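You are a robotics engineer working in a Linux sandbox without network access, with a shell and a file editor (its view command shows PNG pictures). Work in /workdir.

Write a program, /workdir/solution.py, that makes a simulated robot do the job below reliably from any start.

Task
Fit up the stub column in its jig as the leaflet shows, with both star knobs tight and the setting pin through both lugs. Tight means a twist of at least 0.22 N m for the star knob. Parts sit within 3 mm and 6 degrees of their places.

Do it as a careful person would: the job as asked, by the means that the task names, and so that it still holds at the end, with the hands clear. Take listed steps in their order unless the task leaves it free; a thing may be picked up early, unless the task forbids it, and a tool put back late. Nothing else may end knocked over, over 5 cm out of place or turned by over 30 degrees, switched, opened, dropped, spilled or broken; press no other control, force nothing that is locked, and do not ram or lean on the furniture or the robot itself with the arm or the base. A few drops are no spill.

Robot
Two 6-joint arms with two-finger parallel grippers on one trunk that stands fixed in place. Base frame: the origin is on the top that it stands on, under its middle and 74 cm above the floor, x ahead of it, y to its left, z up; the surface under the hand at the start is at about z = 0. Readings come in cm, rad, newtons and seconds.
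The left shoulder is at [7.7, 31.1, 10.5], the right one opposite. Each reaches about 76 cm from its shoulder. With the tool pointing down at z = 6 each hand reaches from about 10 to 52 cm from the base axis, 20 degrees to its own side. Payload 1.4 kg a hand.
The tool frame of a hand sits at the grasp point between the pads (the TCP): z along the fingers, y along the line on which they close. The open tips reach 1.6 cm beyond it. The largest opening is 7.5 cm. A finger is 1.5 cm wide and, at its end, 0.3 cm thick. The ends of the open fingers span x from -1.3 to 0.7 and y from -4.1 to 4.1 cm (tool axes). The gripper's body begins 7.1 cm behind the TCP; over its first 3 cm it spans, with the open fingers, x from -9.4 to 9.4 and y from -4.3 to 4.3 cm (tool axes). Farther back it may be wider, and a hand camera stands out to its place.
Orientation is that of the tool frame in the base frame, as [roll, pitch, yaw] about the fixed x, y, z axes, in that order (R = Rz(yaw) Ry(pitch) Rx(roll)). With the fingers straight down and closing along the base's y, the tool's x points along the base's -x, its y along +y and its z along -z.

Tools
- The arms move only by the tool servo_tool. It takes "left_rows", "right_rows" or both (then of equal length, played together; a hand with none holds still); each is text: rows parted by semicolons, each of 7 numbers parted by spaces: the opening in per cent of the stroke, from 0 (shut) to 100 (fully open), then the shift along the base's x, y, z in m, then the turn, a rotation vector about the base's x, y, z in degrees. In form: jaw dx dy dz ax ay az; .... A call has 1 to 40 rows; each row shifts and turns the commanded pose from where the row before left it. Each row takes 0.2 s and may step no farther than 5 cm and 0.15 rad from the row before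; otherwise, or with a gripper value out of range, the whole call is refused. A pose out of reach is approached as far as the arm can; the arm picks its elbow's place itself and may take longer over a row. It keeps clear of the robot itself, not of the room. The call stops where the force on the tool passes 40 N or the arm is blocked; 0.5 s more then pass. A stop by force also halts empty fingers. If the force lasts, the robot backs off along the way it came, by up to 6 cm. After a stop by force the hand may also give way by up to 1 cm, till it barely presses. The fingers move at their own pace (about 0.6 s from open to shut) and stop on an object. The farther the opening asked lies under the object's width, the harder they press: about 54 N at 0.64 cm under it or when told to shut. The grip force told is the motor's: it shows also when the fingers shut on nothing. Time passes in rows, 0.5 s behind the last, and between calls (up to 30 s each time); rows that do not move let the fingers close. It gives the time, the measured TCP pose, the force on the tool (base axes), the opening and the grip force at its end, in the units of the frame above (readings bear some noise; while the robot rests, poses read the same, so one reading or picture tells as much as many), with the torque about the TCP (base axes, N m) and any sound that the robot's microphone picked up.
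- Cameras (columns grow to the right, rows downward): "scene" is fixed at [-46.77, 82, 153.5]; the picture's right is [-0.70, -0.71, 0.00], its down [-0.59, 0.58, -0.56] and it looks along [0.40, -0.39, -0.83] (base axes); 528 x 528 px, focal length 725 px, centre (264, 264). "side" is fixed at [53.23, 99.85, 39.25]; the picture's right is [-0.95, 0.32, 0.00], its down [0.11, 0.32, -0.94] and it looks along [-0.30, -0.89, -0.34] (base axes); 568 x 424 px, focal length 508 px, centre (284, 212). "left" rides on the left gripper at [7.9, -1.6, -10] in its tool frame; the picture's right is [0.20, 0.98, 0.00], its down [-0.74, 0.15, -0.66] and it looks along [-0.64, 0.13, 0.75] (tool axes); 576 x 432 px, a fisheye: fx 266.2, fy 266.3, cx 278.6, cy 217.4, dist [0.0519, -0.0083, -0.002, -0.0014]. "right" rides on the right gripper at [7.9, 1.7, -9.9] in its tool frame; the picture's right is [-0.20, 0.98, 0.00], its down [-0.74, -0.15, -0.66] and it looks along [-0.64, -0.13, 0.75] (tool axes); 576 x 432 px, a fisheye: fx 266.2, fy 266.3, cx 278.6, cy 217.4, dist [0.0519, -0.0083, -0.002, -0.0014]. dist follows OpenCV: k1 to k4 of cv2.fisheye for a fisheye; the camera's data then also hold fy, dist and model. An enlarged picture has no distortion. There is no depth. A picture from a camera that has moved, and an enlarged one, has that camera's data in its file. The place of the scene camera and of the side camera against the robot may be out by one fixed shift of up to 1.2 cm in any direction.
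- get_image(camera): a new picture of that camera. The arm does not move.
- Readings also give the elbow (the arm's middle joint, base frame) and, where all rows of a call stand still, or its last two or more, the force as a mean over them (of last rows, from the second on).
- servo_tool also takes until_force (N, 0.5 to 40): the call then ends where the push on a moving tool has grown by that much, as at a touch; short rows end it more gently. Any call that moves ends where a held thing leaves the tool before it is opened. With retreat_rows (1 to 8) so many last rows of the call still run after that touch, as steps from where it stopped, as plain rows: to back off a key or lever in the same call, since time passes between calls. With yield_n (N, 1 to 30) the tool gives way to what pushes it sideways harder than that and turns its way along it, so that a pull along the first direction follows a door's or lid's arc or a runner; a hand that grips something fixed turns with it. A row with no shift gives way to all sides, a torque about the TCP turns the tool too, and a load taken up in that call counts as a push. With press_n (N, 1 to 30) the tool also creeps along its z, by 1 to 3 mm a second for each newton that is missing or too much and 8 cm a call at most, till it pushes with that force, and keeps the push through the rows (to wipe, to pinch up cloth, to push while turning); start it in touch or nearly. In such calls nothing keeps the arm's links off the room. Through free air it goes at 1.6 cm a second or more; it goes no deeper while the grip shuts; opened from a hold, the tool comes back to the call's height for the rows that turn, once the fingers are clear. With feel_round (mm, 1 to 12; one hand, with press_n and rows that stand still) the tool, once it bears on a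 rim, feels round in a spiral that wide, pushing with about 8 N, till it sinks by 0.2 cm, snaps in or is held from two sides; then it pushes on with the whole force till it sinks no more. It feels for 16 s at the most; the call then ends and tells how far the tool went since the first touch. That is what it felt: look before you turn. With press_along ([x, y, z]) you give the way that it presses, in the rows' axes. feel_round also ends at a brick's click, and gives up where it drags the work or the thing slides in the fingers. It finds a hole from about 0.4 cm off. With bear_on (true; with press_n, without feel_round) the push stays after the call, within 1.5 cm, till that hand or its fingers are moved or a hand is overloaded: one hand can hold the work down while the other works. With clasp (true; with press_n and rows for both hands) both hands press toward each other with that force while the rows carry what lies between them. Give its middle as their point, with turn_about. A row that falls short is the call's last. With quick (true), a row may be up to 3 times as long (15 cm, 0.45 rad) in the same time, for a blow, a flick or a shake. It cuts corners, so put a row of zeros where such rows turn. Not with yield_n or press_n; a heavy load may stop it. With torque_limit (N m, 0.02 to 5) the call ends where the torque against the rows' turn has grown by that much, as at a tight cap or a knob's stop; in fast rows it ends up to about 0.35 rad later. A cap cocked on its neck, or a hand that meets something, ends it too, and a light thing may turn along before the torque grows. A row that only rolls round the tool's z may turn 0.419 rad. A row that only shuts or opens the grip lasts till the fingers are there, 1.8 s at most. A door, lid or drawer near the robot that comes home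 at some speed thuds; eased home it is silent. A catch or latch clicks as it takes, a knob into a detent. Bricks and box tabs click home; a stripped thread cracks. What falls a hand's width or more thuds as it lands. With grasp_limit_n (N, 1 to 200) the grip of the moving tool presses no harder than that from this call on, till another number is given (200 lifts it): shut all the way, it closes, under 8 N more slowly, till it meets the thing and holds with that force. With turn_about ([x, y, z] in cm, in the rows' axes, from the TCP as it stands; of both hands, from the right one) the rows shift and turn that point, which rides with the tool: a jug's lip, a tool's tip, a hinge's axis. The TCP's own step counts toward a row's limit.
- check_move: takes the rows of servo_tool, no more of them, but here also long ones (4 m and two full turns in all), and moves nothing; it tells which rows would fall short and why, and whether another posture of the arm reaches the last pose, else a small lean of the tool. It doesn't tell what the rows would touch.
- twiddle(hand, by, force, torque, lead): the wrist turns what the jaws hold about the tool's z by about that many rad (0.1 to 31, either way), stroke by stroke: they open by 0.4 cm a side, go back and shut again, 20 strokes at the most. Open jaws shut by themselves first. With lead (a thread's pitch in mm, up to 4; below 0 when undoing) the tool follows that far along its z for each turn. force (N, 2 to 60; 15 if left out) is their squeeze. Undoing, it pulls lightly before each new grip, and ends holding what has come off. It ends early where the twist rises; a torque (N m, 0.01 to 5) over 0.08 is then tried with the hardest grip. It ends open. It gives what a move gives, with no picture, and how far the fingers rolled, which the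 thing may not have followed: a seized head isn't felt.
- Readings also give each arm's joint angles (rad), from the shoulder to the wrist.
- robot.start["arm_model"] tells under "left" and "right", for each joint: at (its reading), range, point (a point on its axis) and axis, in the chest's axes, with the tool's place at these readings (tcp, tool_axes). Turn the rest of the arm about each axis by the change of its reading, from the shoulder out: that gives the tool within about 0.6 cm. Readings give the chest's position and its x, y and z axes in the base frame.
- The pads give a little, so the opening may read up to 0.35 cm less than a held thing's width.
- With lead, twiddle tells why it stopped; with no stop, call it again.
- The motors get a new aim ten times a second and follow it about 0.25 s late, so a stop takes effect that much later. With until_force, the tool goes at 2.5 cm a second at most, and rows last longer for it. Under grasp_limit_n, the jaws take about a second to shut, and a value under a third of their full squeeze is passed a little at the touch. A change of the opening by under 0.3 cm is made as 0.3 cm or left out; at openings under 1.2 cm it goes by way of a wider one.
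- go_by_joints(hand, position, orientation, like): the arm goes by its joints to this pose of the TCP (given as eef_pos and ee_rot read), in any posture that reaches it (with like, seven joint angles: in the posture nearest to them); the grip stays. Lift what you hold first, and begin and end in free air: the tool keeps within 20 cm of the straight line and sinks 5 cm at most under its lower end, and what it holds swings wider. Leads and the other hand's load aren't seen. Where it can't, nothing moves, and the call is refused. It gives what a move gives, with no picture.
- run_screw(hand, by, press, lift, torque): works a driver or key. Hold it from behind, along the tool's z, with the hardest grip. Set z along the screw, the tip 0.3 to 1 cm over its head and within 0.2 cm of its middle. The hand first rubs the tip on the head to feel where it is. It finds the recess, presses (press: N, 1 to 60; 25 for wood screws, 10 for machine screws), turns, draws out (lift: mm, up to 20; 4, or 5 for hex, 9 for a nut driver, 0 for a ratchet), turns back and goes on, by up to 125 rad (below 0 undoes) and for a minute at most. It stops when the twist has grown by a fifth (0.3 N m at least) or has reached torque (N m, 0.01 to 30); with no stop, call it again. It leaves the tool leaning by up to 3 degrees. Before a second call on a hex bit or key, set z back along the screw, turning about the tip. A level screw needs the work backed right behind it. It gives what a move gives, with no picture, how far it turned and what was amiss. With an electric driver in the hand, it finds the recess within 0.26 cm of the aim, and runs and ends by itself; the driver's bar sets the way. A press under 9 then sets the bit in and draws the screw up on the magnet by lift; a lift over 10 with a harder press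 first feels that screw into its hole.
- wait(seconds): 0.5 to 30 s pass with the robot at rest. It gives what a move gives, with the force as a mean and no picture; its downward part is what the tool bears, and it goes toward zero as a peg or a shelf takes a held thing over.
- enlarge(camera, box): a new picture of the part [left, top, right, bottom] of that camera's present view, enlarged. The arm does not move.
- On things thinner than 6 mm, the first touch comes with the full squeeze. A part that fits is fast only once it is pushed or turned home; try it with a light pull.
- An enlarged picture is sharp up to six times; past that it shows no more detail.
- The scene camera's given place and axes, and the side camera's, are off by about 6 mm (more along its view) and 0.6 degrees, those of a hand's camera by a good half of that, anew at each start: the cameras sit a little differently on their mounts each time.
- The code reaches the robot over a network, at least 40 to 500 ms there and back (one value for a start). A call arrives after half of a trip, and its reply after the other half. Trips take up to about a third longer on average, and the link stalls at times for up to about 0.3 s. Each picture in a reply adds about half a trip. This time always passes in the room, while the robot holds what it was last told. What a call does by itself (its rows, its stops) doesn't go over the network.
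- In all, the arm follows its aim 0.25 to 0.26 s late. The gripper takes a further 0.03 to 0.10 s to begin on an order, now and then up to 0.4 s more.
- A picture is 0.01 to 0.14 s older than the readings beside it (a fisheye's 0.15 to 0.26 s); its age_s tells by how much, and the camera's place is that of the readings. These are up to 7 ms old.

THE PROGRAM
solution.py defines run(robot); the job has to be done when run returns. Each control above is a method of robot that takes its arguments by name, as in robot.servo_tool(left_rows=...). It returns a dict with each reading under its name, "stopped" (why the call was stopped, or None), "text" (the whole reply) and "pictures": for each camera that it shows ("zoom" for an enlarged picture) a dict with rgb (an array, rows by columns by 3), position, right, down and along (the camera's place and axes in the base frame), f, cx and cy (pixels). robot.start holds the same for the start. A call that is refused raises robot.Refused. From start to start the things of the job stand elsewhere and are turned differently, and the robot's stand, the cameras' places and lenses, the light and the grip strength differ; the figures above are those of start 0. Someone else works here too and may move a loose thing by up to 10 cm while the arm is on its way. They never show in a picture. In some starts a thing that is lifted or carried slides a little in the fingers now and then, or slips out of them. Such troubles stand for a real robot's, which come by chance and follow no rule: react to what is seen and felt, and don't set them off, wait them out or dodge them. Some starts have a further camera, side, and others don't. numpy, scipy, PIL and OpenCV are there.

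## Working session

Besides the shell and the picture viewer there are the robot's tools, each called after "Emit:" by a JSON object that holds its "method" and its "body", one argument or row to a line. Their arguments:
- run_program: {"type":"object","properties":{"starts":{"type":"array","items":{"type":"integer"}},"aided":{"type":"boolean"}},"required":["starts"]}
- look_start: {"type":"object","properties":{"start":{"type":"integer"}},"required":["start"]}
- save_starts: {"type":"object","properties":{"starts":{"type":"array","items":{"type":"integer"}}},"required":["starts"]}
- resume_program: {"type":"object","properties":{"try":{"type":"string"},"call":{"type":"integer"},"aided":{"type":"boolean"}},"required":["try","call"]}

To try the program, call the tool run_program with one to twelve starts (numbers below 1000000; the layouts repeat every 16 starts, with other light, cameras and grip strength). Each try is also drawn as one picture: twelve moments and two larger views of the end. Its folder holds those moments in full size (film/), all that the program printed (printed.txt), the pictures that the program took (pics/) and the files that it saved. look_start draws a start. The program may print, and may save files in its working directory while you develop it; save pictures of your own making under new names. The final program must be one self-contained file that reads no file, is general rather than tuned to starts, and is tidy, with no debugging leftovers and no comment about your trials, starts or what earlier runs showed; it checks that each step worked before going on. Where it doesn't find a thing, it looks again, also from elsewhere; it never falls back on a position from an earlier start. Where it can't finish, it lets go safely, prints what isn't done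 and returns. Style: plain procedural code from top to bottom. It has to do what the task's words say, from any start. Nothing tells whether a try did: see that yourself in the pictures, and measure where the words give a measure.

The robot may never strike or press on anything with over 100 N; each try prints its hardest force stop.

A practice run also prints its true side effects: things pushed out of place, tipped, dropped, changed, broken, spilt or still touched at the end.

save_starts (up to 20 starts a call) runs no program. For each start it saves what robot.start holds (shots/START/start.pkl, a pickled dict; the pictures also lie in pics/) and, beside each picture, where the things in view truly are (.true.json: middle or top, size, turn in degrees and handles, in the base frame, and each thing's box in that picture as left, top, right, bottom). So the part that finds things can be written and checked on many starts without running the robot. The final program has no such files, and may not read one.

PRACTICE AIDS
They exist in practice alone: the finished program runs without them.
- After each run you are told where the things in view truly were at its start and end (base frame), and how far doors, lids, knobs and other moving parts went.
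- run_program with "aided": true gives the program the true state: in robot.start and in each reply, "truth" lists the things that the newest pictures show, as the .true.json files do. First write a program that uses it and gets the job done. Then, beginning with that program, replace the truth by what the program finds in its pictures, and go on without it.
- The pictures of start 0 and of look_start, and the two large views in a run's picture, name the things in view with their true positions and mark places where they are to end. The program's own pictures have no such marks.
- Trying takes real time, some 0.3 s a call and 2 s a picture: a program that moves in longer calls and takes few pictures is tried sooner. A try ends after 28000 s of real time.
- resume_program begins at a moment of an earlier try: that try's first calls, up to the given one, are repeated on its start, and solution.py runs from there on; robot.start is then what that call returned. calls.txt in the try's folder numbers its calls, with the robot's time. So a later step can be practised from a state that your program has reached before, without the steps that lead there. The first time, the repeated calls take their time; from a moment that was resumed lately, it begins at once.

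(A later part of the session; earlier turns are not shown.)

```bash
cd /workdir; cat dev/parts.py dev/arm.py dev/see.py
```

```text
from track import *

# ---------------------------------------------------------------- the shapes of things
# Each thing's frame lies on the face that it rests on. Blocks are what the arms keep clear of.

BOTH = (-1, 1)
UPRIGHT = turn('x', 90)
BOARD = turn('y', -32)


def jig_mesh():
    solids = [prism(oblong(0, 0, 19, 30, 0.4), 0, 2, [circle(a * 7.8, y, 0.8, 14) for a in BOTH for y in range(-10, 11, 5)])]
    for a in BOTH:
        solids += [lathe(a * 4.8, -a * 4.8, [(0.65, 2), (0.65, 2.9), (0.3, 3.72)], 14),
                   lathe(a * 4.5, a * 9, [(0.5, 2), (0.5, 4.62)], 14),
                   prism(oblong(a * 4.5, a * 12.1, 3.55, 1.8), 2, 2.58)]
        for b in BOTH:
            solids += [prism(oblong(a * 4.5 + b * 1.565, a * 12.1, 0.4, 1.55), 2.58, 3.2),
                       prism(circle(a * 8.1, b * 13.6, 0.5, 14), 2, 2.03)]
    return joined(solids)


def holder_mesh():
    solids = [prism(oblong(0, 0, 15.5, 20), 0, 2)]
    for a in BOTH:
        solids.append(prism(oblong(4.25 + a * 2.3, -5.5, 0.8, 4), 2, 2.8))
        solids += [prism(oblong(4.25 + a * 2.3, -5.5 + b * 1.06, 0.8, 0.58), 2.8, 3.2) for b in BOTH]
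    return joined(solids)


def rest_mesh():
    return joined([prism(oblong(0, 0, 15, 23.5), 0, 0.8)] + [prism(oblong(a * 3.05, 0, 1, 22.5), 0.8, 2) for a in BOTH])


def sole_mesh():
    holes = [oblong(0, 0, 5.1, 5.1)] + [circle(a * 4.8, b * 4.8, 0.705, 16) for a in BOTH for b in BOTH]
    holes += [oblong(a * 4.5, 0, 2, 0.66) for a in BOTH] + [oblong(0, a * 4.5, 0.66, 2) for a in BOTH]
    return prism(oblong(0, 0, 13, 13, 0.2), 0, 0.6, holes)


def head_mesh():
    holes = [oblong(a * 2.35, 0, 0.4, 2.1) for a in BOTH] + [oblong(0, a * 1.6, 2.4, 0.66) for a in BOTH]
    return prism(oblong(0, 0, 9.4, 5.6, 0.2), 0, 0.6, holes)


def post_mesh():
    tube = prism(oblong(0, 0, 5, 5, 0.2), 0, 10, [oblong(0, 0, 4.4, 4.4, 0.1)])
    return joined([tube] + [prism(oblong(a * 2.35, 0, 0.3, 2), 10, 10.6) for a in BOTH])


def knob_mesh():
    angle = np.arange(36) * np.pi / 18
    radius = 1.8 + 0.2 * np.cos(6 * angle)
    star = np.c_[radius * np.cos(angle), radius * np.sin(angle)]
    return joined([prism(star, 0.87, 2.4, [circle(0, 0, 0.55)]), lathe(0, 0, [(1.15, 0), (1.15, 0.87)], 24)])


def tabbed(profile, tab, holes=()):
    """An upright plate whose profile begins and ends on its foot, with a tab below."""
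    half = [(tab / 2 - 0.12, -0.56), (tab / 2, -0.42), (tab / 2, 0)]
    under = [(-x, z) for x, z in half[::-1]] + half
    return moved(prism(under + profile, -0.3, 0.3, holes), UPRIGHT)


MESH = {
    'jig': jig_mesh(), 'holder': holder_mesh(), 'rest': rest_mesh(),
    'leaflet': moved(prism(oblong(0, 0, 0.3, 42), 0, 30), inverse(BOARD)),
    'sole': sole_mesh(), 'head': head_mesh(), 'post': post_mesh(), 'knob': knob_mesh(),
    'strap': prism(oblong(0, 0, 7, 2.4, 0.2), 0, 1, [circle(0, 0, 0.58)]),
    'gusset': tabbed([(1.8, 0), (1.8, 1.15), (-0.3, 6), (-1.9, 6), (-1.9, 0.6), (-1.3, 0)], 1.9),
    'lug': tabbed([(2.2, 0), (2.2, 4.1), (1.9, 4.4), (-1.9, 4.4), (-2.2, 4.1), (-2.2, 0)], 2.3, [circle(0, 2.6, 0.7)]),
    'pin': moved(lathe(0, 0, [(0.34, -4.5), (0.6, -3.55), (0.6, 3.55), (0.34, 4.5)], 24), turn('y', 90))}


def block(x, y, length, width, low, high, frame=np.eye(4)):
    return frame @ shift(x, y, (low + high) / 2), np.array([length, width, high - low]) / 2


BLOCKS = {
    'jig': [block(0, 0, 19, 30, 0, 2)] + [b for a in BOTH for b in (
        block(a * 4.8, -a * 4.8, 1.2, 1.2, 2, 3.7), block(a * 4.5, a * 9, 1, 1, 2, 4.6), block(a * 4.5, a * 12.1, 3.6, 1.8, 2, 3.2))],
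    'holder': [block(0, 0, 15.5, 20, 0, 2)] + [b for a in BOTH for b in (
        block(4.25 + a * 2.3, -5.5, 0.8, 4, 2, 2.8), block(4.25 + a * 2.3, -5.5, 0.8, 2.7, 2.8, 3.2))],
    'rest': [block(0, 0, 15, 23.5, 0, 0.8)] + [block(a * 3.05, 0, 1, 22.5, 0.8, 2) for a in BOTH],
    'leaflet': [block(5, 0, 11, 43, 0, 31, inverse(BOARD)), block(10, 0, 20, 43, 0, 1)],
    'sole': [block(0, 0, 13, 13, 0, 0.6)], 'head': [block(0, 0, 9.4, 5.6, 0, 0.6)],
    'post': [block(0, 0, 5, 5, 0, 10), block(0, 0, 5, 2, 10, 10.6)],
    'knob': [block(0, 0, 3.8, 3.8, 0, 2.4)], 'strap': [block(0, 0, 7, 2.4, 0, 1)],
    'gusset': [block(-0.05, 0, 3.7, 0.6, -0.6, 2.5), block(-0.35, 0, 3.1, 0.6, 2.5, 4.2), block(-0.7, 0, 2.4, 0.6, 4.2, 6)],
    'lug': [block(0, 0, 4.4, 0.6, -0.6, 4.4)], 'pin': [block(0, 0, 9, 1.2, -0.6, 0.6)]}

# A finger's sections in the tool frame: z, front, back, and its inner and outer side beyond the opening.
FINGER = [(-6.3, 0.55, -7.9, 0.4, 2.7), (-3.3, 0.42, -5.18, 0.216, 1.646), (-1.09, 0.37, -3.2, 0.085, 0.76),
          (0.2, 0.36, -2.03, 0.005, 0.538), (1.6, 0.37, -0.756, 0.0, 0.285)]
PALM = prism(oblong(-4.3, 0, 10.6, 9.8), -16, -6.3)


def fingers_mesh(opening, spare=0.0):
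    fingers = []
    for side in BOTH:
        rings = []
        for z, front, back, inner, outer in FINGER:
            ring = [(back - spare, inner - spare), (front + spare, inner - spare),
                    (front + spare, outer + spare), (back - spare, inner + 0.25 + spare)]
            rings.append([(x, side * (opening / 2 + y), z + spare) for x, y in ring[::side]])
        fingers.append(loft(rings))
    return joined(fingers)
from parts import *

# ---------------------------------------------------------------- keeping clear
# The cell is a dict: the robot, its newest readings, the things (a scene) and each hand's calibration and load.

STROKE = 7.5
STAND = [block(0, 0, 11, 11, 0, 9), block(-3, 0, 9, 9, 9, 30), block(-8, 0, 14, 16, 30, 80)] + [
    b for side in BOTH for b in (block(6, 30 * side, 11, 11, 0, 15), block(5, 30 * side, 9, 21, 0, 2))]
ARM_BALLS = {1: [(0, 0, z, 4.3) for z in (10, 16, 21)],
             2: [(0, 0, 0, 5.2), (5, 0, 5, 4.6), (11, 0, 6, 4), (17, 0, 6, 4), (24.5, 0, 6, 4.6)],
             3: [(0, 0, -7.4, 4.6), (4, 0, -7.4, 3.6), (-4, 0, -7.4, 3.6)]}


class Trouble(Exception):
    """A step did not work."""


def other(hand):
    return 'right' if hand == 'left' else 'left'


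def kind_of(name):
    return name.split()[0]


def hand_balls(hand, opening):
    """Balls, as x, y, z and radius in the tool frame, that wrap the gripper and its camera."""
    z = np.r_[np.arange(1.6, -2, -0.45), -2.6, -3.4, -4.4, -5.4]
    front, back, inner, outer = (np.interp(z, *np.array(FINGER).T[[0, k]]) for k in range(1, 5))
    front = np.maximum(front, 0.7)
    balls = [np.c_[x, side * (opening / 2 + y), z, 0 * z] for side in BOTH
             for x, y in ((front, inner), (front, outer), (back, inner), (back, inner + 0.3), ((front + back) / 2, outer * 0.8))]
    balls.append([(x, y, -7.4, 1.1) for x in np.linspace(-8.5, 0, 6) for y in np.linspace(-4, 4, 6)])
    balls.append([(0, side * (opening / 2 + 1.7), -6.8, 1.1) for side in BOTH])
    balls.append([(-4.4, 0, z, 3.6) for z in (-11, -14, -17)])
    balls.append([(x, -SIDE[hand] * (0.2 * x), z, r) for x, z, r in ((1, -11, 1.8), (3.5, -11, 1.5), (5.8, -11, 1.6), (8.3, -10.5, 2.1))])
    return np.vstack(balls)


def thing_balls(kind, M):
    points = []
    for frame, half in BLOCKS[kind]:
        grid = np.meshgrid(*(np.linspace(-h, h, int(np.ceil(h / 0.8)) + 1) for h in half))
        grid = np.stack(grid, -1).reshape(-1, 3)
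        points.append(apply(M @ frame, grid[(np.abs(grid) > half - 1e-6).sum(1) > 1]))
    points = np.vstack(points)
    return np.c_[points, np.zeros(len(points))]


def carried(frames, balls):
    balls = np.asarray(balls, float)
    centres = balls[:, :3] @ frames[:, :3, :3].transpose(0, 2, 1) + frames[:, None, :3, 3]
    return np.concatenate([centres, np.tile(balls[:, 3:], (len(frames), 1, 1))], 2)


def joints_read(cell, hand):
    a, side = cell['now'][hand + '_joint angles'], SIDE[hand]
    return np.array([-a[0] * side, a[1], a[3], a[4], (a[5] - np.pi / 2) * side, a[6] * side])


def joints_now(cell, hand):
    return joints_read(cell, hand) + cell[hand]['offsets']


def tool_now(cell, hand):
    """Where the tool truly is: the readings, with the joints' offsets and what the last look added."""
    q, drift = joints_read(cell, hand), cell[hand]['drift']
    tool = tool_read(cell['now'], hand) @ inverse(links(hand, q)[-1]) @ links(hand, q + cell[hand]['offsets'])[-1]
    return pose(tool[:3, 3] + drift[:3, 3], drift[:3, :3] @ tool[:3, :3])


def obstacles(cell, hand=None, without=()):
    """The blocks round an arm, the other arm's among them if a hand is named."""
    things = cell['things']
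    blocks = STAND + cell['unseen']
    for name in things:
        if name not in without and things[name]['parent'] not in SIDE and name not in SIDE:
            M = placed(things, name)
            blocks = blocks + [(M @ frame, half) for frame, half in BLOCKS[kind_of(name)]]
    if hand:
        frames = links(other(hand), joints_now(cell, other(hand)))
        blocks = blocks + [block(0, 0, 10, 10, 0, 31, frames[1]), block(11, 0, 36, 10, -4, 11, frames[2]),
                           block(0, 0, 15, 10, -12, 4, frames[3]), block(0, 0, 21, 13, -20, 2, frames[6])]
    return np.array([inverse(frame) for frame, _ in blocks]), np.array([half for _, half in blocks])


def clearance(cell, hand, q, balls, blocks):
    """The least gap, for each row of joint angles, between the arm and the table, the blocks and itself."""
    frames = links(hand, np.atleast_2d(q))
    limbs = np.concatenate([carried(frames[k], b) for k, b in ARM_BALLS.items()], 1)
    gripper = carried(frames[-1], balls)
    own = gripper[:, (balls[:, 3] > 0) & (balls[:, 3] < 3)][:, :, None] - limbs[:, None, :8] * (1, 1, 1, -1)
    least = (np.linalg.norm(own[..., :3], axis=3) - own[..., 3]).min((1, 2)) + 2
    everything = np.concatenate([limbs[:, 3:], gripper], 1)
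    centres, radii = everything[..., :3], everything[..., 3]
    least = np.minimum(least, (centres[..., 2] - radii).min(1))
    for back, half in zip(*blocks):
        tools = np.linalg.norm(np.maximum(np.abs(apply(back, frames[-1][:, :3, 3])) - half, 0), axis=1)
        if tools.min() < 25 or half.max() > 7:
            outside = np.abs(apply(back, centres)) - half
            gap = np.linalg.norm(np.maximum(outside, 0), axis=2) + np.minimum(outside.max(2), 0)
            least = np.minimum(least, (gap - radii).min(1))
    return least


def leeway(q):
    """How far the nearest joint is from its limit."""
    return -1.0 if q is None else np.minimum(q - LOWEST, HIGHEST - q).min()


def load_balls(cell, hand):
    balls = [hand_balls(hand, cell['now'][hand + '_grip_width'])]
    for name, thing in cell['things'].items():
        if thing['parent'] == hand:
            balls.append(thing_balls(kind_of(name), thing['at']))
    return np.vstack(balls)


def between(a, b, step=0.04):
    return np.linspace(a, b, int(np.abs(b - a).max() / step) + 2)


def route(cell, hand, goal):
    """Joint angles to pass through, so that the arm and its load stay clear on the way to the goal."""
    start, balls, blocks = joints_now(cell, hand), load_balls(cell, hand), obstacles(cell, hand)
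    ends = np.array([start, goal])
    places, gaps = links(hand, ends)[-1][:, :3, 3], clearance(cell, hand, ends, balls, blocks)

    def free(a, b):
        for step in (0.2, 0.03):
            q = between(a, b, step)
            away = np.linalg.norm(links(hand, q)[-1][:, None, :3, 3] - places, axis=2)
            if (clearance(cell, hand, q, balls, blocks) < np.minimum(2.5, (gaps - 0.15 + 0.15 * away).min(1))).any():
                return False
        return True

    if free(start, goal):
        return [start, goal]
    rng = np.random.default_rng(0)
    for spread in (0.3, 0.6, 1.0, 1.5):
        near = []
        for end in ends:
            tries = end + spread * (rng.normal(size=(40, 6)) * (0.3, 0.25, 0.3, 0.3, 0.3, 0.4) + (0, -0.4, 0, 0.1, 0, 0))
            tries = np.clip(tries, LOWEST + 0.1, HIGHEST - 0.1)
            near.append([end] + list(itertools.islice((q for q in tries if q[2] > 0.4 and free(end, q)), 8)))
        pairs = sorted(itertools.product(*near), key=lambda p: np.linalg.norm(np.diff([start, *p, goal], axis=0), axis=1).sum())
        for a, b in pairs[1:]:
            if free(a, b):
                return [start] + [q for q in (a, b) if not (q == ends).all(1).any()] + [goal]
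    raise Trouble(f'the {hand} arm has no clear way')


# ---------------------------------------------------------------- moving

def step_between(a, b):
    """The shift, and the turn about the TCP, from one pose to another, in the base's axes."""
    return np.r_[b[:3, 3] - a[:3, 3], Rotation.from_matrix(b[:3, :3] @ a[:3, :3].T).as_rotvec()]


def servo(cell, hand, steps, **options):
    jaw = 100 * cell[hand]['jaw'] / STROKE
    rows = [' '.join(f'{v:.5f}' for v in (jaw, *step[:3] / 100, *np.degrees(step[3:]))) for step in np.array(steps, float)]
    for first in range(0, len(rows), 40):
        cell['now'] = cell['robot'].servo_tool(**{hand + '_rows': ';'.join(rows[first:first + 40])}, **options)
        if cell['now']['stopped']:
            break
    cell['things'][hand]['at'] = tool_now(cell, hand)
    return cell['now']['stopped']


def eased(count):
    t = np.linspace(0, 1, count + 1)
    return t * t * (3 - 2 * t)


def travel(cell, hand, goal):
    """Goes through free air to these joint angles."""
    if leeway(goal) < 0:
        raise Trouble(f'the {hand} arm falls short')
    cell[hand]['drift'] = np.eye(4)
    stops = np.array(route(cell, hand, goal)) - cell[hand]['offsets']
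    for stop in stops[1:]:
        start = joints_read(cell, hand)
        tools = links(hand, np.linspace(start, stop, 21))[-1]
        pace = np.abs([step_between(a, b) for a, b in zip(tools, tools[1:])])
        count = int(30 * max(np.linalg.norm(pace[:, :3], axis=1).max() / 3.5, np.linalg.norm(pace[:, 3:], axis=1).max() / 0.13)) + 3
        tools = links(hand, start + eased(count)[:, None] * (stop - start))[-1]
        if servo(cell, hand, [step_between(a, b) for a, b in zip(tools, tools[1:])]):
            raise Trouble(f'the {hand} arm was stopped on its way')


def step_to(cell, hand, tool):
    """The step of the readings that takes the true tool to this pose."""
    step = step_between(tool_now(cell, hand), tool)
    read, true = jacobian(hand, joints_read(cell, hand)), jacobian(hand, joints_now(cell, hand))
    weights = np.array([1, 1, 1, 20, 20, 20])
    A = true * weights[:, None]
    return step + (read - true) @ np.linalg.solve(A.T @ A + 0.5 * np.eye(6), A.T @ (step * weights))


def glide(cell, hand, tool, speed=1.0, **options):
    """Goes straight to a pose close by, by so many cm a row."""
    step = step_to(cell, hand, tool)
    count = int(1.5 * max(np.linalg.norm(step[:3]) / speed, np.linalg.norm(step[3:]) / 0.06)) + 1
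    return servo(cell, hand, np.diff(eased(count))[:, None] * step, **options)


def sweep(cell, hand, tools, **options):
    """Moves the tool as from each of these poses to the next."""
    drift = cell[hand]['drift']
    q = [joints_for(hand, pose(M[:3, 3] - drift[:3, 3], drift[:3, :3].T @ M[:3, :3])) for M in tools]
    if any(angles is None for angles in q):
        raise Trouble(f'the {hand} arm falls short')
    tools = links(hand, np.array(q) - cell[hand]['offsets'])[-1]
    return servo(cell, hand, [step_between(a, b) for a, b in zip(tools, tools[1:])] + [np.zeros(6)], **options)


def rise(cell, hand, height, rows=3):
    return servo(cell, hand, np.outer(np.r_[np.diff(eased(rows)), 0], (0, 0, height, 0, 0, 0)))


def miss(cell, hand, tool, point=(0, 0, 0)):
    """How far, in cm and degrees, a point of the tool is from where this pose would put it."""
    step = step_between(tool_now(cell, hand) @ shift(*point), tool @ shift(*point))
    return np.linalg.norm(step[:3]), np.degrees(np.linalg.norm(step[3:]))


def settle(cell, hand, tool, within=0.1, point=(0, 0, 0), tries=6):
    """Nudges the tool until it rests at the pose in spite of the joints' friction."""
    for _ in range(tries):
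        far, turned = miss(cell, hand, tool, point)
        if far < within and turned < 0.2 + 6 * within:
            return True
        if servo(cell, hand, np.outer([0.5, 0.4, 0, 0], step_to(cell, hand, tool))):
            return False
    return False


def open_to(cell, hand, opening, **options):
    cell[hand]['jaw'] = float(np.clip(opening, 0, STROKE))
    servo(cell, hand, np.zeros((3, 6)), **options)
    return cell['now'][hand + '_grip_width']
from arm import *

# ---------------------------------------------------------------- looking

def new_cell(robot):
    cell = {'robot': robot, 'now': robot.start, 'things': {}, 'views': [],
            'unseen': [block(55, 0, 90, 200, 0, 11), block(70, 0, 40, 200, 0, 30)]}
    for hand in SIDE:
        lens = robot.start['pictures'][hand]
        cell[hand] = {'offsets': np.zeros(6), 'drift': np.eye(4), 'jaw': STROKE, 'lens': lens,
                      'mount': inverse(tool_read(robot.start, hand)) @ camera_pose(lens),
                      'mount doubt': doubt(0.4, 0.4, 0.6, 0.3, 0.3, 0.3)}
        cell['things'][hand] = node(None, tool_now(cell, hand))
    return cell


def wide_picture(cell, hand):
    return cell['robot'].get_image(camera=hand)['pictures'][hand]


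def close_picture(cell, hand, points):
    """An enlarged picture round points that are given in the camera's frame."""
    lens = cell[hand]['lens']
    size = np.array(lens['rgb'].shape[1::-1])
    pixels = project(lens, points)
    low = np.clip(pixels.min(0) - 8, (60, 0), size - (120, 60))
    high = np.clip(pixels.max(0) + 8, low + 50, size - (60, 0))
    return cell['robot'].enlarge(camera=hand, box=[int(v) for v in (*low, *high)])['pictures']['zoom']


def share(n):
    """The part of a node's edges that the last fit found."""
    return n['matched'] / max(n['expected'], 10)


def calibrate_mount(cell, hand):
    """Finds the camera's true place on the gripper from the fingers' outline."""
    arm, opening = cell[hand], cell['now'][hand + '_grip_width']
    tips = [(0, side * (opening / 2 + 1.2), z) for side in BOTH for z in (2, -2)]
    picture = close_picture(cell, hand, apply(inverse(arm['mount']), tips))
    scene = {'camera': node(None, arm['mount'], root=arm['mount doubt']), 'fingers': node(None, np.eye(4), fingers_mesh(opening))}
    search(scene, 'camera', picture, 'camera')
    fit(scene, [(picture, 'camera')], (8, 5, 3, 2))
    note('mount', hand, share(scene['fingers']), apply(inverse(placed(scene, 'camera')), (0, 0, 0)))
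    if share(scene['fingers']) > 0.3:
        arm['mount'] = placed(scene, 'camera')
        arm['mount doubt'] = np.linalg.cholesky(scene['camera']['covariance'] + doubt(0.02, 0.02, 0.04, 0.02, 0.02, 0.02) ** 2)


def viewpoint(cell, hand, target, distance, roll=None, seed=0):
    """Joint angles from which the hand's camera looks down on a point from about that far."""
    rng, now = np.random.default_rng(seed), joints_now(cell, hand)
    choices = []
    for _ in range(900):
        slant, far, aside = abs(rng.normal(0, 30)), distance * rng.uniform(0.8, 1.25), rng.uniform((-32, -18), (-6, 18))
        eye = pose(target) @ turn('zxz', (rng.uniform(0, 360), 180 - slant, rng.uniform(0, 360))) @ shift(z=-far)
        q = joints_for(hand, eye @ turn('xy', aside) @ inverse(cell[hand]['mount']))
        if leeway(q) > 0.12 and q[2] > 0.5:
            cost = slant / 25 + 4 * abs(np.log(far / distance)) + (0.25 * np.abs(q - now).sum() if roll is None else abs(q[5] - roll))
            choices.append((cost, q))
    balls, blocks = load_balls(cell, hand), obstacles(cell, hand)
    for _, q in sorted(choices, key=lambda choice: choice[0]):
        if clearance(cell, hand, q, balls, blocks)[0] > 3:
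            return q
    return None


def view(cell, hand, target, distance, roll=None):
    """Goes to look at a point and keeps the picture; tells whether the arm could."""
    q = viewpoint(cell, hand, target, distance, roll, len(cell['views']))
    if q is not None:
        travel(cell, hand, q)
        cell['views'].append({'hand': hand, 'joints': joints_read(cell, hand), 'opening': cell['now'][hand + '_grip_width'],
                              'picture': wide_picture(cell, hand)})
    return q is not None


def tool_of(cell, seen):
    return links(seen['hand'], seen['joints'] + cell[seen['hand']]['offsets'])[-1]


def park(cell, hand):
    goal = np.array([SIDE[hand] * 0.5, -0.35, 1.75, 1.2, 0, 0])
    if np.abs(joints_now(cell, hand) - goal).max() > 0.2:
        travel(cell, hand, goal)
```

```bash
cd /workdir; cat dev/find.py dev/plan.py dev/devtools.py solution.py dev/t4.py dev/L dev/S
```

```text
from see import *

# ---------------------------------------------------------------- finding things on the bench

CELL = 0.4
GROUND = np.stack(np.meshgrid(np.arange(-4, 100, CELL), np.arange(-75, 95, CELL)), -1)

# What rides on the two trays, in their frames.
LOADS = {'rest': {'sole': shift(0, -5.25, 2), 'head': shift(0, 7.75, 2)},
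         'holder': {**{f'gusset {k + 1}': flat(-4.25, 7.5 - 5 * k, 2, 180) for k in range(4)},
                    **{f'lug {k + 1}': shift(4.25, 7.5 - 5 * k, 2) for k in range(2)}, 'pin': shift(4.25, -5.5, 3.45)}}

# How a thing shows from above: its colour, at which heights, where, and the turn after which it looks the same.
SIGNS = {'jig': ('grey', [2], [oblong(0, 0, 19, 30)], 180),
         'leaflet': ('grey', [0.3], [oblong(1.2, 0, 2, 42)], 150),
         'rest': ('grey', [2.6], [oblong(0, -5.25, 13, 13), oblong(0, 7.75, 9.4, 5.6)], 360),
         'holder': ('brass', [3.45], [oblong(4.25, -5.5, 8.4, 1.2)], 360),
         'post': ('red', [1.5, 5, 8.5], [oblong(0, 0, 5, 5)], 90),
         'strap': ('black', [0.8], [oblong(0, 0, 7, 2.4)], 180),
         'knob': ('red', [2], [circle(0, 0, 1.8)], 7.5)}


def colour_maps(cell, seen):
    """Sorts a picture's pixels by how they differ from the bench's wood; 'clear' leaves out the gripper."""
    if 'colours' not in seen:
        picture, mount = seen['picture'], cell[seen['hand']]['mount']
        height, width = picture['rgb'].shape[:2]
        clear = in_picture(picture, np.stack(np.meshgrid(np.arange(width), np.arange(height)), -1)).astype(np.uint8)
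        for triangle in joined([fingers_mesh(seen['opening'], 0.15), PALM])['triangles']:
            rim = np.linspace(triangle, np.roll(triangle, -1, 0), 6).transpose(1, 0, 2).reshape(-1, 3)
            cv2.fillPoly(clear, [project(picture, apply(inverse(mount), rim)).astype(np.int32)], 0)
        r, g, b = np.log(cv2.GaussianBlur(picture['rgb'].astype(np.float32), (0, 0), 0.8) + 6).transpose(2, 0, 1)
        values = np.stack([r - g, g - b, g], -1)
        likely = (clear > 0) & (values[..., 1] > 0.2) & (values[..., 0] < 0.6) & (values[..., 2] > 4.1)
        red, yellow, light = (values - np.median(values[likely if likely.any() else clear > 0], 0)).transpose(2, 0, 1)
        grey = np.clip((-yellow - red - 0.2) / 0.2, 0, 1)
        seen['colours'] = {'clear': clear.astype(np.float32), 'grey': grey, 'black': grey * np.clip((-light - 0.2) / 0.3, 0, 1),
                           'wood': (np.abs(red) < 0.15) & (np.abs(yellow) < 0.15), 'red': np.clip((red - 0.25) / 0.2, 0, 1),
                           'brass': np.clip((yellow - 0.3) / 0.3, 0, 1) * (red < 0.5)}
    return seen['colours']


def plan_view(cell, views, colour, level):
    """The bench from above at one height: 1 where the views show the colour, -1 where not, 0 where unseen."""
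    total, weight = 0, 1e-7
    for seen in views:
        P = apply(inverse(tool_of(cell, seen) @ cell[seen['hand']]['mount']), np.dstack([GROUND, np.full(GROUND.shape[:2], level)]))
        pixels = (project(seen['picture'], P) - 0.5).astype(np.float32)
        shown, clear = (cv2.remap(colour_maps(cell, seen)[key].astype(np.float32), pixels, None, cv2.INTER_LINEAR) for key in (colour, 'clear'))
        trust = clear * (P[..., 2] > 0) / np.linalg.norm(P, axis=2) ** 3
        total, weight = total + trust * (2 * shown - 1), weight + trust
    return (total / weight).astype(np.float32)


def bench_top(cell):
    """Which cells of the ground lie on the bench: the hull of its largest stretch of wood."""
    wood = cv2.morphologyEx((plan_view(cell, cell['views'], 'wood', 0) > 0.3).astype(np.uint8), cv2.MORPH_OPEN, np.ones((7, 7)))
    patches = [c for c in cv2.findContours(wood, cv2.RETR_EXTERNAL, cv2.CHAIN_APPROX_SIMPLE)[0] if cv2.contourArea(c) > 2000]
    if not patches:
        return np.ones_like(wood)
    return cv2.fillConvexPoly(np.zeros_like(wood), cv2.convexHull(np.vstack(patches)), 1)


def taken(cell, without=()):
    """Which cells of the ground lie under the robot's stand or a known thing."""
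    mask = np.zeros(GROUND.shape[:2], np.uint8)
    for back, half in zip(*obstacles(dict(cell, unseen=[]), without=without)):
        corners = apply(inverse(back), np.array(list(itertools.product(BOTH, repeat=3))) * (half + 0.3))
        cv2.fillConvexPoly(mask, cv2.convexHull(((corners[:, :2] - GROUND[0, 0]) / CELL).round().astype(np.int32)), 1)
    return mask > 0


def candidates(cell, views, kind, count, without=()):
    """The poses at which the plan view is most like the thing's sign, each with its score."""
    colour, levels, patches, period = SIGNS[kind]
    plan = np.min([plan_view(cell, views, colour, level) for level in levels], 0)
    plan[taken(cell, without)] = -0.5
    half = int(np.abs(np.vstack(patches)).max() * 1.3 / CELL) + 6
    yaws, scores = np.arange(0, period, 3 if half > 40 else 7.5) - period // 2, []
    for yaw in yaws:
        inside = np.zeros((2 * half + 1, 2 * half + 1), np.uint8)
        for patch in patches:
            cv2.fillPoly(inside, [np.round((patch @ turn('z', yaw)[:2, :2].T / CELL + half) * 16).astype(np.int32)], 1, shift=4)
        ring = cv2.dilate(inside, cv2.getStructuringElement(cv2.MORPH_ELLIPSE, (9, 9))) - inside
        if kind == 'leaflet':
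            back, aside = ((np.indices(inside.shape).T - half) @ turn('z', yaw)[:2, :2] * CELL).T.transpose(0, 2, 1)
            ring = ring * (back < 1.5) * np.where(np.abs(aside) > 21, 8, 1)
        scores.append(cv2.filter2D(plan, -1, (inside / inside.sum() - ring / ring.sum()).astype(np.float32) / 2))
    scores, found = np.array(scores) * cv2.erode(cell['bench'], np.ones((9, 9)), borderValue=0), []
    for _ in range(count):
        k, row, column = np.unravel_index(scores.argmax(), scores.shape)
        found.append((flat(*GROUND[row, column], 0, yaws[k]), scores[k, row, column]))
        alike = np.abs(wrap(yaws - yaws[k], period)) < 91
        scores[alike, max(row - 8, 0):row + 9, max(column - 8, 0):column + 9] = -1
    return found


def scene_of(cell, hand, tool, opening, things, unsure):
    """The things, with the hand at a pose about as unsure as given, its fingers and its camera."""
    scene = {name: dict(n, u=np.zeros(6)) for name, n in things.items()}
    scene[hand] = node(None, tool, root=unsure)
    scene['fingers'] = node(hand, np.eye(4), joined([fingers_mesh(opening, 0.05), PALM]), traced=False)
    scene['camera'] = node(hand, cell[hand]['mount'])
    return scene


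def calibrate_joints(cell, jig):
    """Finds the joints' offsets and the jig's pose from all the views that show the jig."""
    sightings = []
    for seen in cell['views']:
        hand = seen['hand']
        if 'on jig' not in seen:
            scene = scene_of(cell, hand, tool_of(cell, seen), seen['opening'], {'jig': node(None, jig, MESH['jig'])}, doubt(1, 1, 0.6, 3, 3, 3))
            seen['on jig'] = None
            if len(outline(scene, seen['picture'], 'camera', 5)['own']) > 130:
                search(scene, hand, seen['picture'], 'camera')
                fit(scene, [(seen['picture'], 'camera')], (6, 4, 3, 2))
                note('jig view', hand, share(scene['jig']), scene['jig']['expected'])
                if share(scene['jig']) > 0.45:
                    spread = 4 * scene[hand]['covariance'] + doubt(0.07, 0.07, 0.07, 0.15, 0.15, 0.15) ** 2
                    seen['on jig'] = inverse(jig) @ placed(scene, hand), np.linalg.inv(np.linalg.cholesky(spread))
        if seen['on jig']:
            sightings.append((hand, seen['joints'], *seen['on jig']))

    def misses(x):
        offsets, M = dict(zip(SIDE, x[:12].reshape(2, 6))), jig @ flat(x[12], x[13], 0, x[14])
        rows = [weight @ to_twist(inverse(M @ tool) @ links(hand, q + offsets[hand])[-1]) for hand, q, tool, weight in sightings]
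        return np.concatenate(rows + [np.degrees(x[:12]) / np.tile([0.5, 0.7, 1, 4, 4, 4], 2), x[12:] / 5])

    x = least_squares(misses, np.zeros(15), loss='soft_l1').x
    for hand, offsets in zip(SIDE, x[:12].reshape(2, 6)):
        cell[hand]['offsets'] = offsets
    note('offsets', np.degrees(x[:12]), 'rms', np.sqrt(np.mean(misses(x) ** 2)))
    return jig @ flat(x[12], x[13], 0, x[14]), {hand: sum(s[0] == hand for s in sightings) for hand in SIDE}


def group(name, M):
    """The nodes of a thing at a pose, with what it bears."""
    nodes = {name: node(None, M, MESH[kind_of(name)])}
    return nodes | {part: node(name, at, MESH[kind_of(part)]) for part, at in LOADS.get(name, {}).items()}


def confirm(cell, views, name, M):
    """Fits a candidate to the two views that show most of it; gives its pose and the share of its edges found."""
    scenes = []
    for seen in views:
        scene = scene_of(cell, seen['hand'], tool_of(cell, seen), seen['opening'], group(name, M), doubt(0.2, 0.2, 0.2, 0.3, 0.3, 0.3))
        scenes.append((len(outline(scene, seen['picture'], 'camera', 3)['own']), scene, seen['picture']))
    results = [(M, 0.0)]
    for count, scene, picture in sorted(scenes, key=lambda entry: -entry[0])[:2]:
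        if count > 15:
            scene[name]['root'] = doubt(0.8, 0.8, yaw={'knob': 20, 'post': 25, 'strap': 6}.get(kind_of(name), 2.5))
            search(scene, name, picture, 'camera', count=500)
            fit(scene, [(picture, 'camera')], (4, 3, 2), 3)
            nodes = [scene[part] for part in group(name, M)]
            results.append((placed(scene, name), sum(n['matched'] for n in nodes) / max(sum(n['expected'] for n in nodes), 15)))
    return max(results, key=lambda result: result[1])


def locate(cell, name, views):
    """Enters a thing among the known ones if the views show it; tells whether they do."""
    found = []
    for M, score in candidates(cell, views, kind_of(name), 3):
        if score > 0.35:
            M, edges = confirm(cell, views, name, M)
            found += [(score * edges, M)] if edges > 0.4 else []
    note('locate', name, [(round(float(s), 2), M[:2, 3]) for s, M in found])
    if found:
        cell['things'].update(group(name, max(found, key=lambda entry: entry[0])[1]))
    return bool(found)


def survey(cell):
    """Calibrates both arms on the jig and finds every thing on the bench."""
    for hand in SIDE:
        glide(cell, hand, shift(-2, 0, 5) @ tool_now(cell, hand) @ turn('y', -12), 2)
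        park(cell, hand)
    for spots in ([(32, 14), (32, -4)], [(40, 30), (40, -25)], [(22, 0), (22, 10)]):
        for hand, spot in zip(SIDE, spots):
            view(cell, hand, (*spot, 0), 36)
            calibrate_mount(cell, hand)
            park(cell, hand)
        cell['bench'] = bench_top(cell)
        jig, score = candidates(cell, cell['views'], 'jig', 1)[0]
        if score > 0.55:
            break
    else:
        raise Trouble('the jig was not found')
    for hand, spots in zip(SIDE, ([(24, 48), (46, 52), (62, 40)], [(24, -14), (46, -22), (34, -42)])):
        for roll, distance in ((1.4, 30), (0.0, 26), (-1.2, 30), (0.0, 38)):
            view(cell, hand, jig[:3, 3] + (0, 4 * SIDE[hand], 2), distance, roll * SIDE[hand])
        for spot in spots:
            view(cell, hand, (*spot, 0), 36)
        calibrate_mount(cell, hand)
        park(cell, hand)
    jig, counts = calibrate_joints(cell, jig)
    if min(counts.values()) < 2:
        raise Trouble('the arms could not be calibrated on the jig')
    cell['things'].update(group('jig', jig))
    missing = ['rest', 'holder', 'leaflet', 'post', 'strap 1', 'strap 2', 'knob 1', 'knob 2']
    for spots in ([], [(30, 70), (50, 0)], [(12, 50), (12, -8)], [(50, 25), (58, -35)], [(15, 18), (15, -50)], [(60, 65), (35, 5)]):
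        for hand, spot in zip(SIDE, spots):
            view(cell, hand, (*spot, 0), 33)
            park(cell, hand)
        cell['bench'] = bench_top(cell)
        missing = [name for name in missing if not locate(cell, name, cell['views'])]
        if not missing:
            cell['unseen'] = []
            return
    raise Trouble('not found: ' + ', '.join(missing))
from find import *

# ---------------------------------------------------------------- choosing hands and grips

def grip(x, y, z, heading, lean, width, spare, cost):
    """A way to hold a thing: the middle of the fingers' ends in the thing's frame, and the hand's slant."""
    return {'tool': aimed((x, y, z), heading, lean) @ shift(z=-1.6), 'lean': lean, 'width': width,
            'opening': min(width + 2 * spare, STROKE), 'cost': cost}


def sine(degrees):
    return np.sin(np.radians(degrees))


GRIPS = {
    'sole': [grip(-0.3 + 0.5 * sine(a), side * 4.525, 0.05 + 0.4 * sine(a), 0, a, 3.95, 0.8, a / 8) for a in (0, 10, 20, 30) for side in BOTH],
    'head': [grip(-0.4 + 1.2 * sine(a), 0, -0.45 + 0.4 * sine(a), 0, a, 5.6, 0.7, a / 30) for a in (0, 12, 24, 36, 45)],
    'strap': [grip(-0.4 + sine(a), 0, 0.15 + 0.4 * sine(a), 0, a, 2.4, 0.7, a / 30) for a in (0, 12, 24, 34, 42)]
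    + [grip(0, -0.4 + sine(a), 0.15 + 0.4 * sine(a), 90, a, 7.0, 0.3, 5 + a / 30) for a in (20, 34, 42)],
    'knob': [grip(0.9 * sine(a), 0, 0.5, 0, a, 3.4, 0.9, a / 30) for a in (0, 12, 24, 36, 44)],
    'post': [grip(x, 0, z, 0, a, 5.0, 1.0, abs(a - 15) / 30) for x, z, a in
             ((-0.6, 6.8, 0), (0, 6.8, 15), (0.6, 6.8, 30), (1.1, 6.8, 45), (1.3, 7.0, 60), (0.2, 7.6, 76), (-0.8, 7.8, 80))],
    'gusset': [grip(-0.85, 0, 2.7, 180, a, 0.6, 0.6, abs(a - 45) / 15) for a in (38, 45, 54)]
    + [grip(-0.6, 0, 3.2, 0, a, 0.6, 0.6, 1 - a / 15) for a in (0, -10)],
    'lug': [grip(-0.5 + 1.8 * sine(a), 0, 1.6 + 0.6 * sine(a), 0, a, 0.6, 0.5, a / 45) for a in (0, 15, 30, 45, 58)],
    'pin': [grip(-0.65, 0, -0.55, 0, a, 1.2, 0.5, abs(a - 45) / 20) for a in (32, 45, 56)] + [grip(-0.5, 0, -0.6, 180, 0, 1.2, 0.5, 1.5)]}
GRIPS['post'] += [dict(g, tool=turn('z', 90) @ g['tool']) for g in GRIPS['post']]

# The turns that leave a thing looking the same.
ALIKE = {kind: [turn('z', a) for a in range(0, 360, step)] for kind, step in
         {'sole': 90, 'head': 180, 'strap': 180, 'knob': 60, 'post': 180, 'gusset': 360, 'lug': 180}.items()}
ALIKE['pin'] = [turn('xz', (roll, a)) for a in (0, 180) for roll in (0, -15, 15, -30, 30, -45, 45, -60, 60)]
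LIFT = {'sole': 3.5, 'head': 3, 'strap': 3.5, 'knob': 3.5, 'post': 4.5, 'gusset': 4.5, 'lug': 3.5, 'pin': 3}
PIN_SHORT = 1.9


def station(parent, at, **marks):
    return {'parent': parent, 'at': at, **marks}


def where(cell, place):
    return placed(cell['things'], place['parent']) @ place['at']


def above(kind, place, M, height):
    """The pose from which a thing comes down to M at a station; a gusset keeps off the post."""
    return shift(z=height) @ M @ shift(0.15 * height * (kind == 'gusset' and place['parent'] == 'sole'))


def stances(kind, place, M):
    """The poses that a thing at M passes through at a station: the lowest first, the one to travel to second."""
    if place.get('threaded'):
        return [M @ shift(-PIN_SHORT), shift(z=0.5) @ M @ shift(-8)]
    return [M, above(kind, place, M, LIFT[kind])] + [M @ turn('z', -a) for a in (70, 135) if place.get('screwed')]


def ways_at(cell, name, place, hands=SIDE, grips=None):
    """For each hand and grip that can serve a station: the cost, and the best of the thing's like poses there."""
    kind, ways = kind_of(name), {}
    for hand in hands:
        blocks = obstacles(cell, without=[name])
        for k, g in enumerate(grips or GRIPS[kind]):
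            tries = []
            for alike in ALIKE[kind]:
                tools = [M @ g['tool'] for M in stances(kind, place, where(cell, place) @ alike)]
                q = [joints_for(hand, tool) for tool in tools]
                room, askew = min(leeway(angles) for angles in q), abs(tools[0][2, 1])
                if room > 0.04 and (askew < 0.1 or place.get('threaded')) and not (place.get('screwed') and g['lean']):
                    cost = g['cost'] / 2 + 0.12 / room + 0.2 / q[0][2] ** 2 + 0.4 * abs(q[0][4]) + 0.2 * abs(q[0][5]) + askew
                    tries.append((cost, q, tools, alike))
            for cost, q, tools, alike in sorted(tries, key=lambda entry: entry[0])[:4]:
                q = np.vstack([np.linspace(*q[:2], 12)[[1, 4, 7, 11]], *q[2:]])
                gap = clearance(cell, hand, q, hand_balls(hand, g['opening']), blocks).min()
                if gap > 0.1 and cost + 0.3 / gap < ways.get((hand, k), (np.inf,))[0]:
                    ways[hand, k] = cost + 0.3 / gap, alike
    return ways


def cheapest(here, there):
    """The cost of the best single carry between two stations, and its hand and grip."""
    return min(((here[key][0] + there[key][0], key) for key in here if key in there), default=(np.inf, None))


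def free_spots(cell, name, goal):
    """Stations on the bare bench, the handiest first."""
    room = cv2.distanceTransform((cell['bench'] * ~taken(cell, [name])).astype(np.uint8), cv2.DIST_L2, 5) * CELL
    spots = GROUND[::9, ::9][room[::9, ::9] > 4.5]
    reach = np.linalg.norm(spots[:, None] - [(6, 30), (6, -30)], axis=2)
    spots = spots[(reach.min(1) > 18) & (reach.min(1) < 44)]
    ends = [where(cell, place)[:2, 3] for place in (cell['things'][name], goal)]
    spots = sorted(spots, key=lambda spot: 0.3 * np.linalg.norm(spot - ends[0]) + np.linalg.norm(spot - ends[1]))
    period = 360 // len(ALIKE[kind_of(name)])
    return [station(None, flat(*spot, 0, yaw)) for spot in spots[:60:2] for yaw in range(0, period, 45)]


def choose(cell, name, goal, stops=None):
    """The first carry of the best way to the goal: its cost, hand, grip, pose at the start, station and pose there."""
    here, there = ways_at(cell, name, cell['things'][name]), ways_at(cell, name, goal)
    best, key = cheapest(here, there)
    place, ways = goal, there
    if best > 7 and here and there:
        for count, stop in enumerate(free_spots(cell, name, goal) if stops is None else stops):
            via = ways_at(cell, name, stop)
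            (first, first_key), (second, _) = cheapest(here, via), cheapest(via, there)
            if first + second < best and second < cheapest(here, there)[0] - 1:
                best, key, place, ways = first + second, first_key, stop, via
            if best < 8 + count / 4:
                break
    if key is None:
        return {'cost': np.inf}
    return {'cost': best, 'hand': key[0], 'grip': GRIPS[kind_of(name)][key[1]], 'from': here[key][1], 'place': place, 'to': ways[key][1]}


GOALS = {'sole': [station('jig', shift(z=2))],
         'strap': [station('jig', flat(a * 4.5, a * 9, 2.6, 90)) for a in BOTH],
         'knob': [station('jig', shift(a * 4.5, a * 9, 3.6), screwed=True) for a in BOTH],
         'post': [station('sole', turn('z', 90))],
         'gusset': [station('sole', turn('z', a) @ shift(4.5, 0, 0.6)) for a in range(0, 360, 90)],
         'head': [station('post', shift(z=10))],
         'lug': [station('head', shift(0, a * 1.6, 0.6)) for a in BOTH],
         'pin': [station('head', flat(0, 0, 3.2, 90), threaded=True)]}
# dev only: call counting, checkpoints, overlays
import pickle, copy, os, glob, cv2, numpy as np
class Counted:
    def __init__(self, robot, calls=0):
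        self._r, self.calls, self.start, self.Refused = robot, calls, robot.start, robot.Refused
    def __getattr__(self, name):
        f = getattr(self._r, name)
        def call(**kw):
            self.calls += 1
            return f(**kw)
        return call
def slim(picture):
    return {k: v for k, v in picture.items() if k not in ('gradients', 'maps')}
def checkpoint(cell, label):
    c = {k: v for k, v in cell.items() if k != 'robot'}
    c['views'] = [dict({k: v for k, v in s.items() if k != 'colours'}, picture=slim(s['picture'])) for s in cell['views']]
    c['now'] = {k: v for k, v in cell['now'].items() if k != 'pictures'}
    c['calls'] = cell['robot'].calls
    pickle.dump(c, open(f'cell_{label}.pkl'.replace(' ', ''), 'wb'))
    with open('log.txt', 'a') as f: print('== checkpoint', label, 'call', c['calls'], 'time', cell['now']['time'], file=f)
def restore(robot, path):
    cell = pickle.load(open(path, 'rb'))
    cell['robot'] = Counted(robot, cell['calls'])
    from parts import MESH
    for n, t in cell['things'].items():
        if t['mesh'] is not None: t['mesh'] = MESH[n.split()[0]]
    return cell
import sys; sys.path.insert(0,'/workdir/dev')
from handle import *
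from devtools import *
def run(robot):
    cell=restore(robot,'/workdir/runs/019_start8/cell_post.pkl')
    cell['done']={'sole':('sole',0),'strap 1':('strap',0),'strap 2':('strap',1),'knob 1':('knob',1),'knob 2':('knob',0),'post':('post',0)}
    fit_up(cell)
from plan import *
import json,glob,sys
JP={0:(32.5,14.6),1:(32.8,-1.5),2:(31.6,23.4),3:(33.8,24),4:(26.2,5.5),5:(32.1,16.1),6:(30.4,4.2),7:(31.4,4.8),8:(31.6,15),9:(31.6,15.6),10:(33.6,5),11:(34.8,26),12:(31,-5.8),13:(39.8,15.6),14:(33.6,14.8),15:(31.8,14.4)}
def layout(i):
    class R: start=pickle.load(open(f'/workdir/shots/{i}/start.pkl','rb'))
    cell=new_cell(R); cell['unseen']=[]; cell['bench']=((GROUND[...,0]>0)&(GROUND[...,0]<70)&(abs(GROUND[...,1])<55)).astype(np.uint8)
    th={}
    for f in glob.glob(f'/workdir/shots/{i}/pics/*.true.json'):
        for t in json.load(open(f))['things']: th[(t['name'],tuple(t['centre']))]=t
    L=lambda n:[flat(*t['centre'][:2],0,t['yaw']) for t in th.values() if t['name']==n]
    T=cell['things']; J=flat(*JP[i],0,-45 if i==13 else 0); T.update(group('jig',J))
    T.update(group('rest',L('plate rest')[0]))
    T.update(group('holder',L('setting pin')[0]@turn('z',90)@shift(-4.25,5.5)))
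    T.update(group('leaflet',flat(43,-13,0,-6) if i==12 else J@shift(22,0)))
    T.update(group('post',L('square post')[0]))
    for k in(0,1): T.update(group(f'strap {k+1}',L('clamp strap')[k])); T.update(group(f'knob {k+1}',L('star knob')[k]))
    return cell
if __name__=='__main__':
  for i in (map(int,sys.argv[1:]) if sys.argv[1:] else range(16)):
    cell=layout(i); T=cell['things']; out=[]; t0=time.time()
    for kind,goals in GOALS.items():
        names=[n for n in T if kind_of(n)==kind]; goals=list(goals)
        while goals:
            plans=[min(((choose(cell,n,g,[] if kind in('gusset','lug','pin') else None),n) for n in names),key=lambda e:e[0]['cost']) for g in goals]
            k=int(np.argmax([p['cost'] for p,n in plans])); goal=goals.pop(k); p,n=plans[k]
            if kind=='gusset' and p['cost']>7: p,n=min(((choose(cell,n,goal,goals),n) for n in names),key=lambda e:e[0]['cost'])
            names.remove(n); s=''
            for leg in range(3):
                if p['cost']==np.inf: s+='FAIL'; break
                s+=f"{p['hand'][0]}{p['grip']['lean']}({p['cost']:.0f})"
                if p['place'] is goal: break
                T[n].update(p['place']); s+='>'; p=choose(cell,n,goal,goals if kind=='gusset' else None)
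            T[n].update(parent=goal['parent'],at=goal['at']); out.append(kind[:2]+':'+s)
    print(i,' '.join(out),f'{time.time()-t0:.0f}s',flush=True)
#!/bin/bash
d=$(ls -d /workdir/runs/* | tail -1); echo $d; cut -c1-${1:-230} $d/log.txt
#!/usr/bin/env python
# S [run] k k k : zoom halves (w prefix = wide) of the newest run's snaps -> /tmp/a.png
import sys,glob,cv2,numpy as np
a=sys.argv[1:]; d=sorted(glob.glob('/workdir/runs/*'))[-1]
if 'start' in a[0]: d='/workdir/runs/'+a.pop(0)
ims=[]
for k in a:
    im=cv2.imread(f"{d}/snaps/{int(k.lstrip('w')):03d}.jpg"); ims.append(im[:,:576] if k[0]=='w' else im[:,-576:])
while len(ims)>3 and len(ims)%3: ims.append(0*ims[0])
im=np.vstack([np.hstack(ims[i:i+3]) for i in range(0,len(ims),3)])
cv2.imwrite('/tmp/a.png',(255*(im/255.)**0.75).astype(np.uint8))
```

```bash
cd /workdir; dev/L 200; ls runs/023_start8 runs/023_start8/snaps; ls start0/pics; ls shots | head -30
```

```text
/workdir/runs/023_start8
PICK gusset 1 left lean 45 cost 5.78 t 764.8
look 1 gusset 1 holr=0.72/163 gus1=0.72/265 hand [ 0.02 -0.02 -0.58  1.04 -0.31  0.02]
   moved gusset 1 [ 0.   -0.04 -0.   -0.07 -0.01  0.13]
  miss 1.42 0.81
look 2 gusset 1 holr=0.76/185 gus1=0.69/279 hand [-0.03 -0.01 -0.06 -0.09  0.1  -0.03]
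   moved gusset 1 [-0.03  0.    0.    0.07 -0.07  0.08]
  miss 4.42 0.28
look 3 gusset 1 holr=0.82/231 gus1=0.78/318 hand [-0.01  0.01  0.02  0.04 -0.13 -0.01]
   moved gusset 1 [-0.01 -0.01  0.01 -0.11 -0.02  0.04]
  miss 0.08 0.23
  shut 0.54
look 4 gusset 1 holr=0.84/230 gus1=0.73/176 hand [-0.   -0.    0.01  0.07 -0.05  0.  ]
   moved gusset 1 [-0.01 -0.01  0.02  0.11  0.18  0.06]
look 5 gusset 1 gus1=0.70/218 hand [ 0.02 -0.   -0.02 -0.06 -0.25  0.02]
   moved gusset 1 [-0.01 -0.01 -0.03 -0.01  0.37 -0.02]
look 6 sole jigg=0.87/215 sole=0.80/179 gus1=0.86/54 hand [-0.01  0.34 -0.29  0.56 -0.54  0.13]
   moved sole [ 0.01  0.01 -0.   -0.02 -0.08  0.11]
   moved gusset 1 [-0.01  0.01  0.01  0.05  0.11 -0.22]
== checkpoint carried gusset 1 call 413 time 804.5
look 7 sole jigg=0.73/410 sole=0.80/496 gus1=0.83/182 hand [-0.06 -0.08 -0.05  0.08  0.16 -0.15]
   moved sole [-0.03  0.   -0.01 -0.09  0.2  -0.07]
   moved gusset 1 [-0.1  -0.02  0.02 -0.08  1.02 -0.19]
  lined 0.18 1.02 [-0.24 -0.11  0.89 -4.31  3.91 -0.21]
look 8 sole jigg=0.75/423 sole=0.80/498 gus1=0.85/194 hand [ 0.03  0.06  0.01  0.03 -0.12  0.17]
   moved sole [-0.   -0.02 -0.    0.03 -0.04  0.  ]
   moved gusset 1 [-0.01 -0.   -0.01  0.01  0.09  0.07]
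  lined 0.14 0.31 [-0.05 -0.21  0.94 -4.29  3.    0.2 ]
look 9 sole jigg=0.75/415 sole=0.81/490 gus1=0.83/201 hand [-0.02 -0.   -0.01 -0.04  0.   -0.04]
   moved sole [-0.    0.   -0.    0.   -0.02 -0.01]
   moved gusset 1 [-0.02 -0.   -0.   -0.01  0.16 -0.02]
  lined 0.06 0.25 [-0.06 -0.15  0.88 -4.2   3.14  0.17]
  seat 0 [-0.24 -0.05 -0.02 -0.7   1.43  0.06] [-1.9, 0.7, -0.1]
look 10 sole jigg=0.74/395 sole=0.81/442 gus1=0.90/128 hand [ 0.01  0.01  0.01 -0.05  0.02 -0.  ]
   moved sole [ 0.01 -0.02 -0.01 -0.02 -0.02  0.1 ]
   moved gusset 1 [-0.01  0.    0.02 -0.03 -0.1  -0.13]
  seat seen [-0.22 -0.06  0.01 -0.69  1.36 -0.17]
look 11 gusset 1 jigg=0.82/346 gus1=0.90/189 hand [-0.   -0.17  0.01  0.07 -0.1  -0.17]
   moved gusset 1 [-0.18 -0.   -0.1   0.29 -0.84  0.12]
IN PLACE gusset 1 0.9 [-0.18 -0.   -0.1   0.29 -0.84  0.12]
DONE gusset 1 t 840.9
PICK gusset 1 left lean 0 cost 4.02 t 840.9
look 12 gusset 1 jigg=0.81/214 gus1=0.00/0 hand [-0.09 -0.47 -0.05  0.4  -0.43 -0.26]
  miss 2.08 0.9
runs/023_start8:
calls.txt
cell_carriedgusset1.pkl
film
film.png
log.txt
pics
printed.txt
snaps
solution.py

runs/023_start8/snaps:
001.jpg
002.jpg
003.jpg
004.jpg
005.jpg
006.jpg
007.jpg
008.jpg
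009.jpg
010.jpg
011.jpg
012.jpg
000_left.json
000_left.png
000_right.json
000_right.png
000_scene.json
000_scene.png
000_side.json
000_side.png
0
1
10
11
12
13
14
15
2
3
4
5
6
7
8
9
```

View /workdir/start0/pics/000_scene.png

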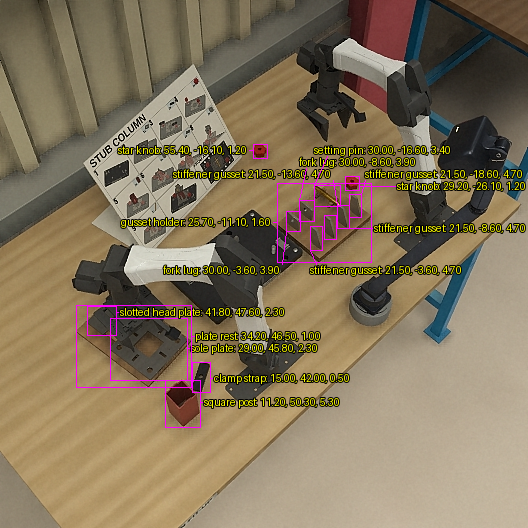

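```bash
cd /workdir; dev/S 9 10 11 w11 w12 12
```

```text
(no output)
```

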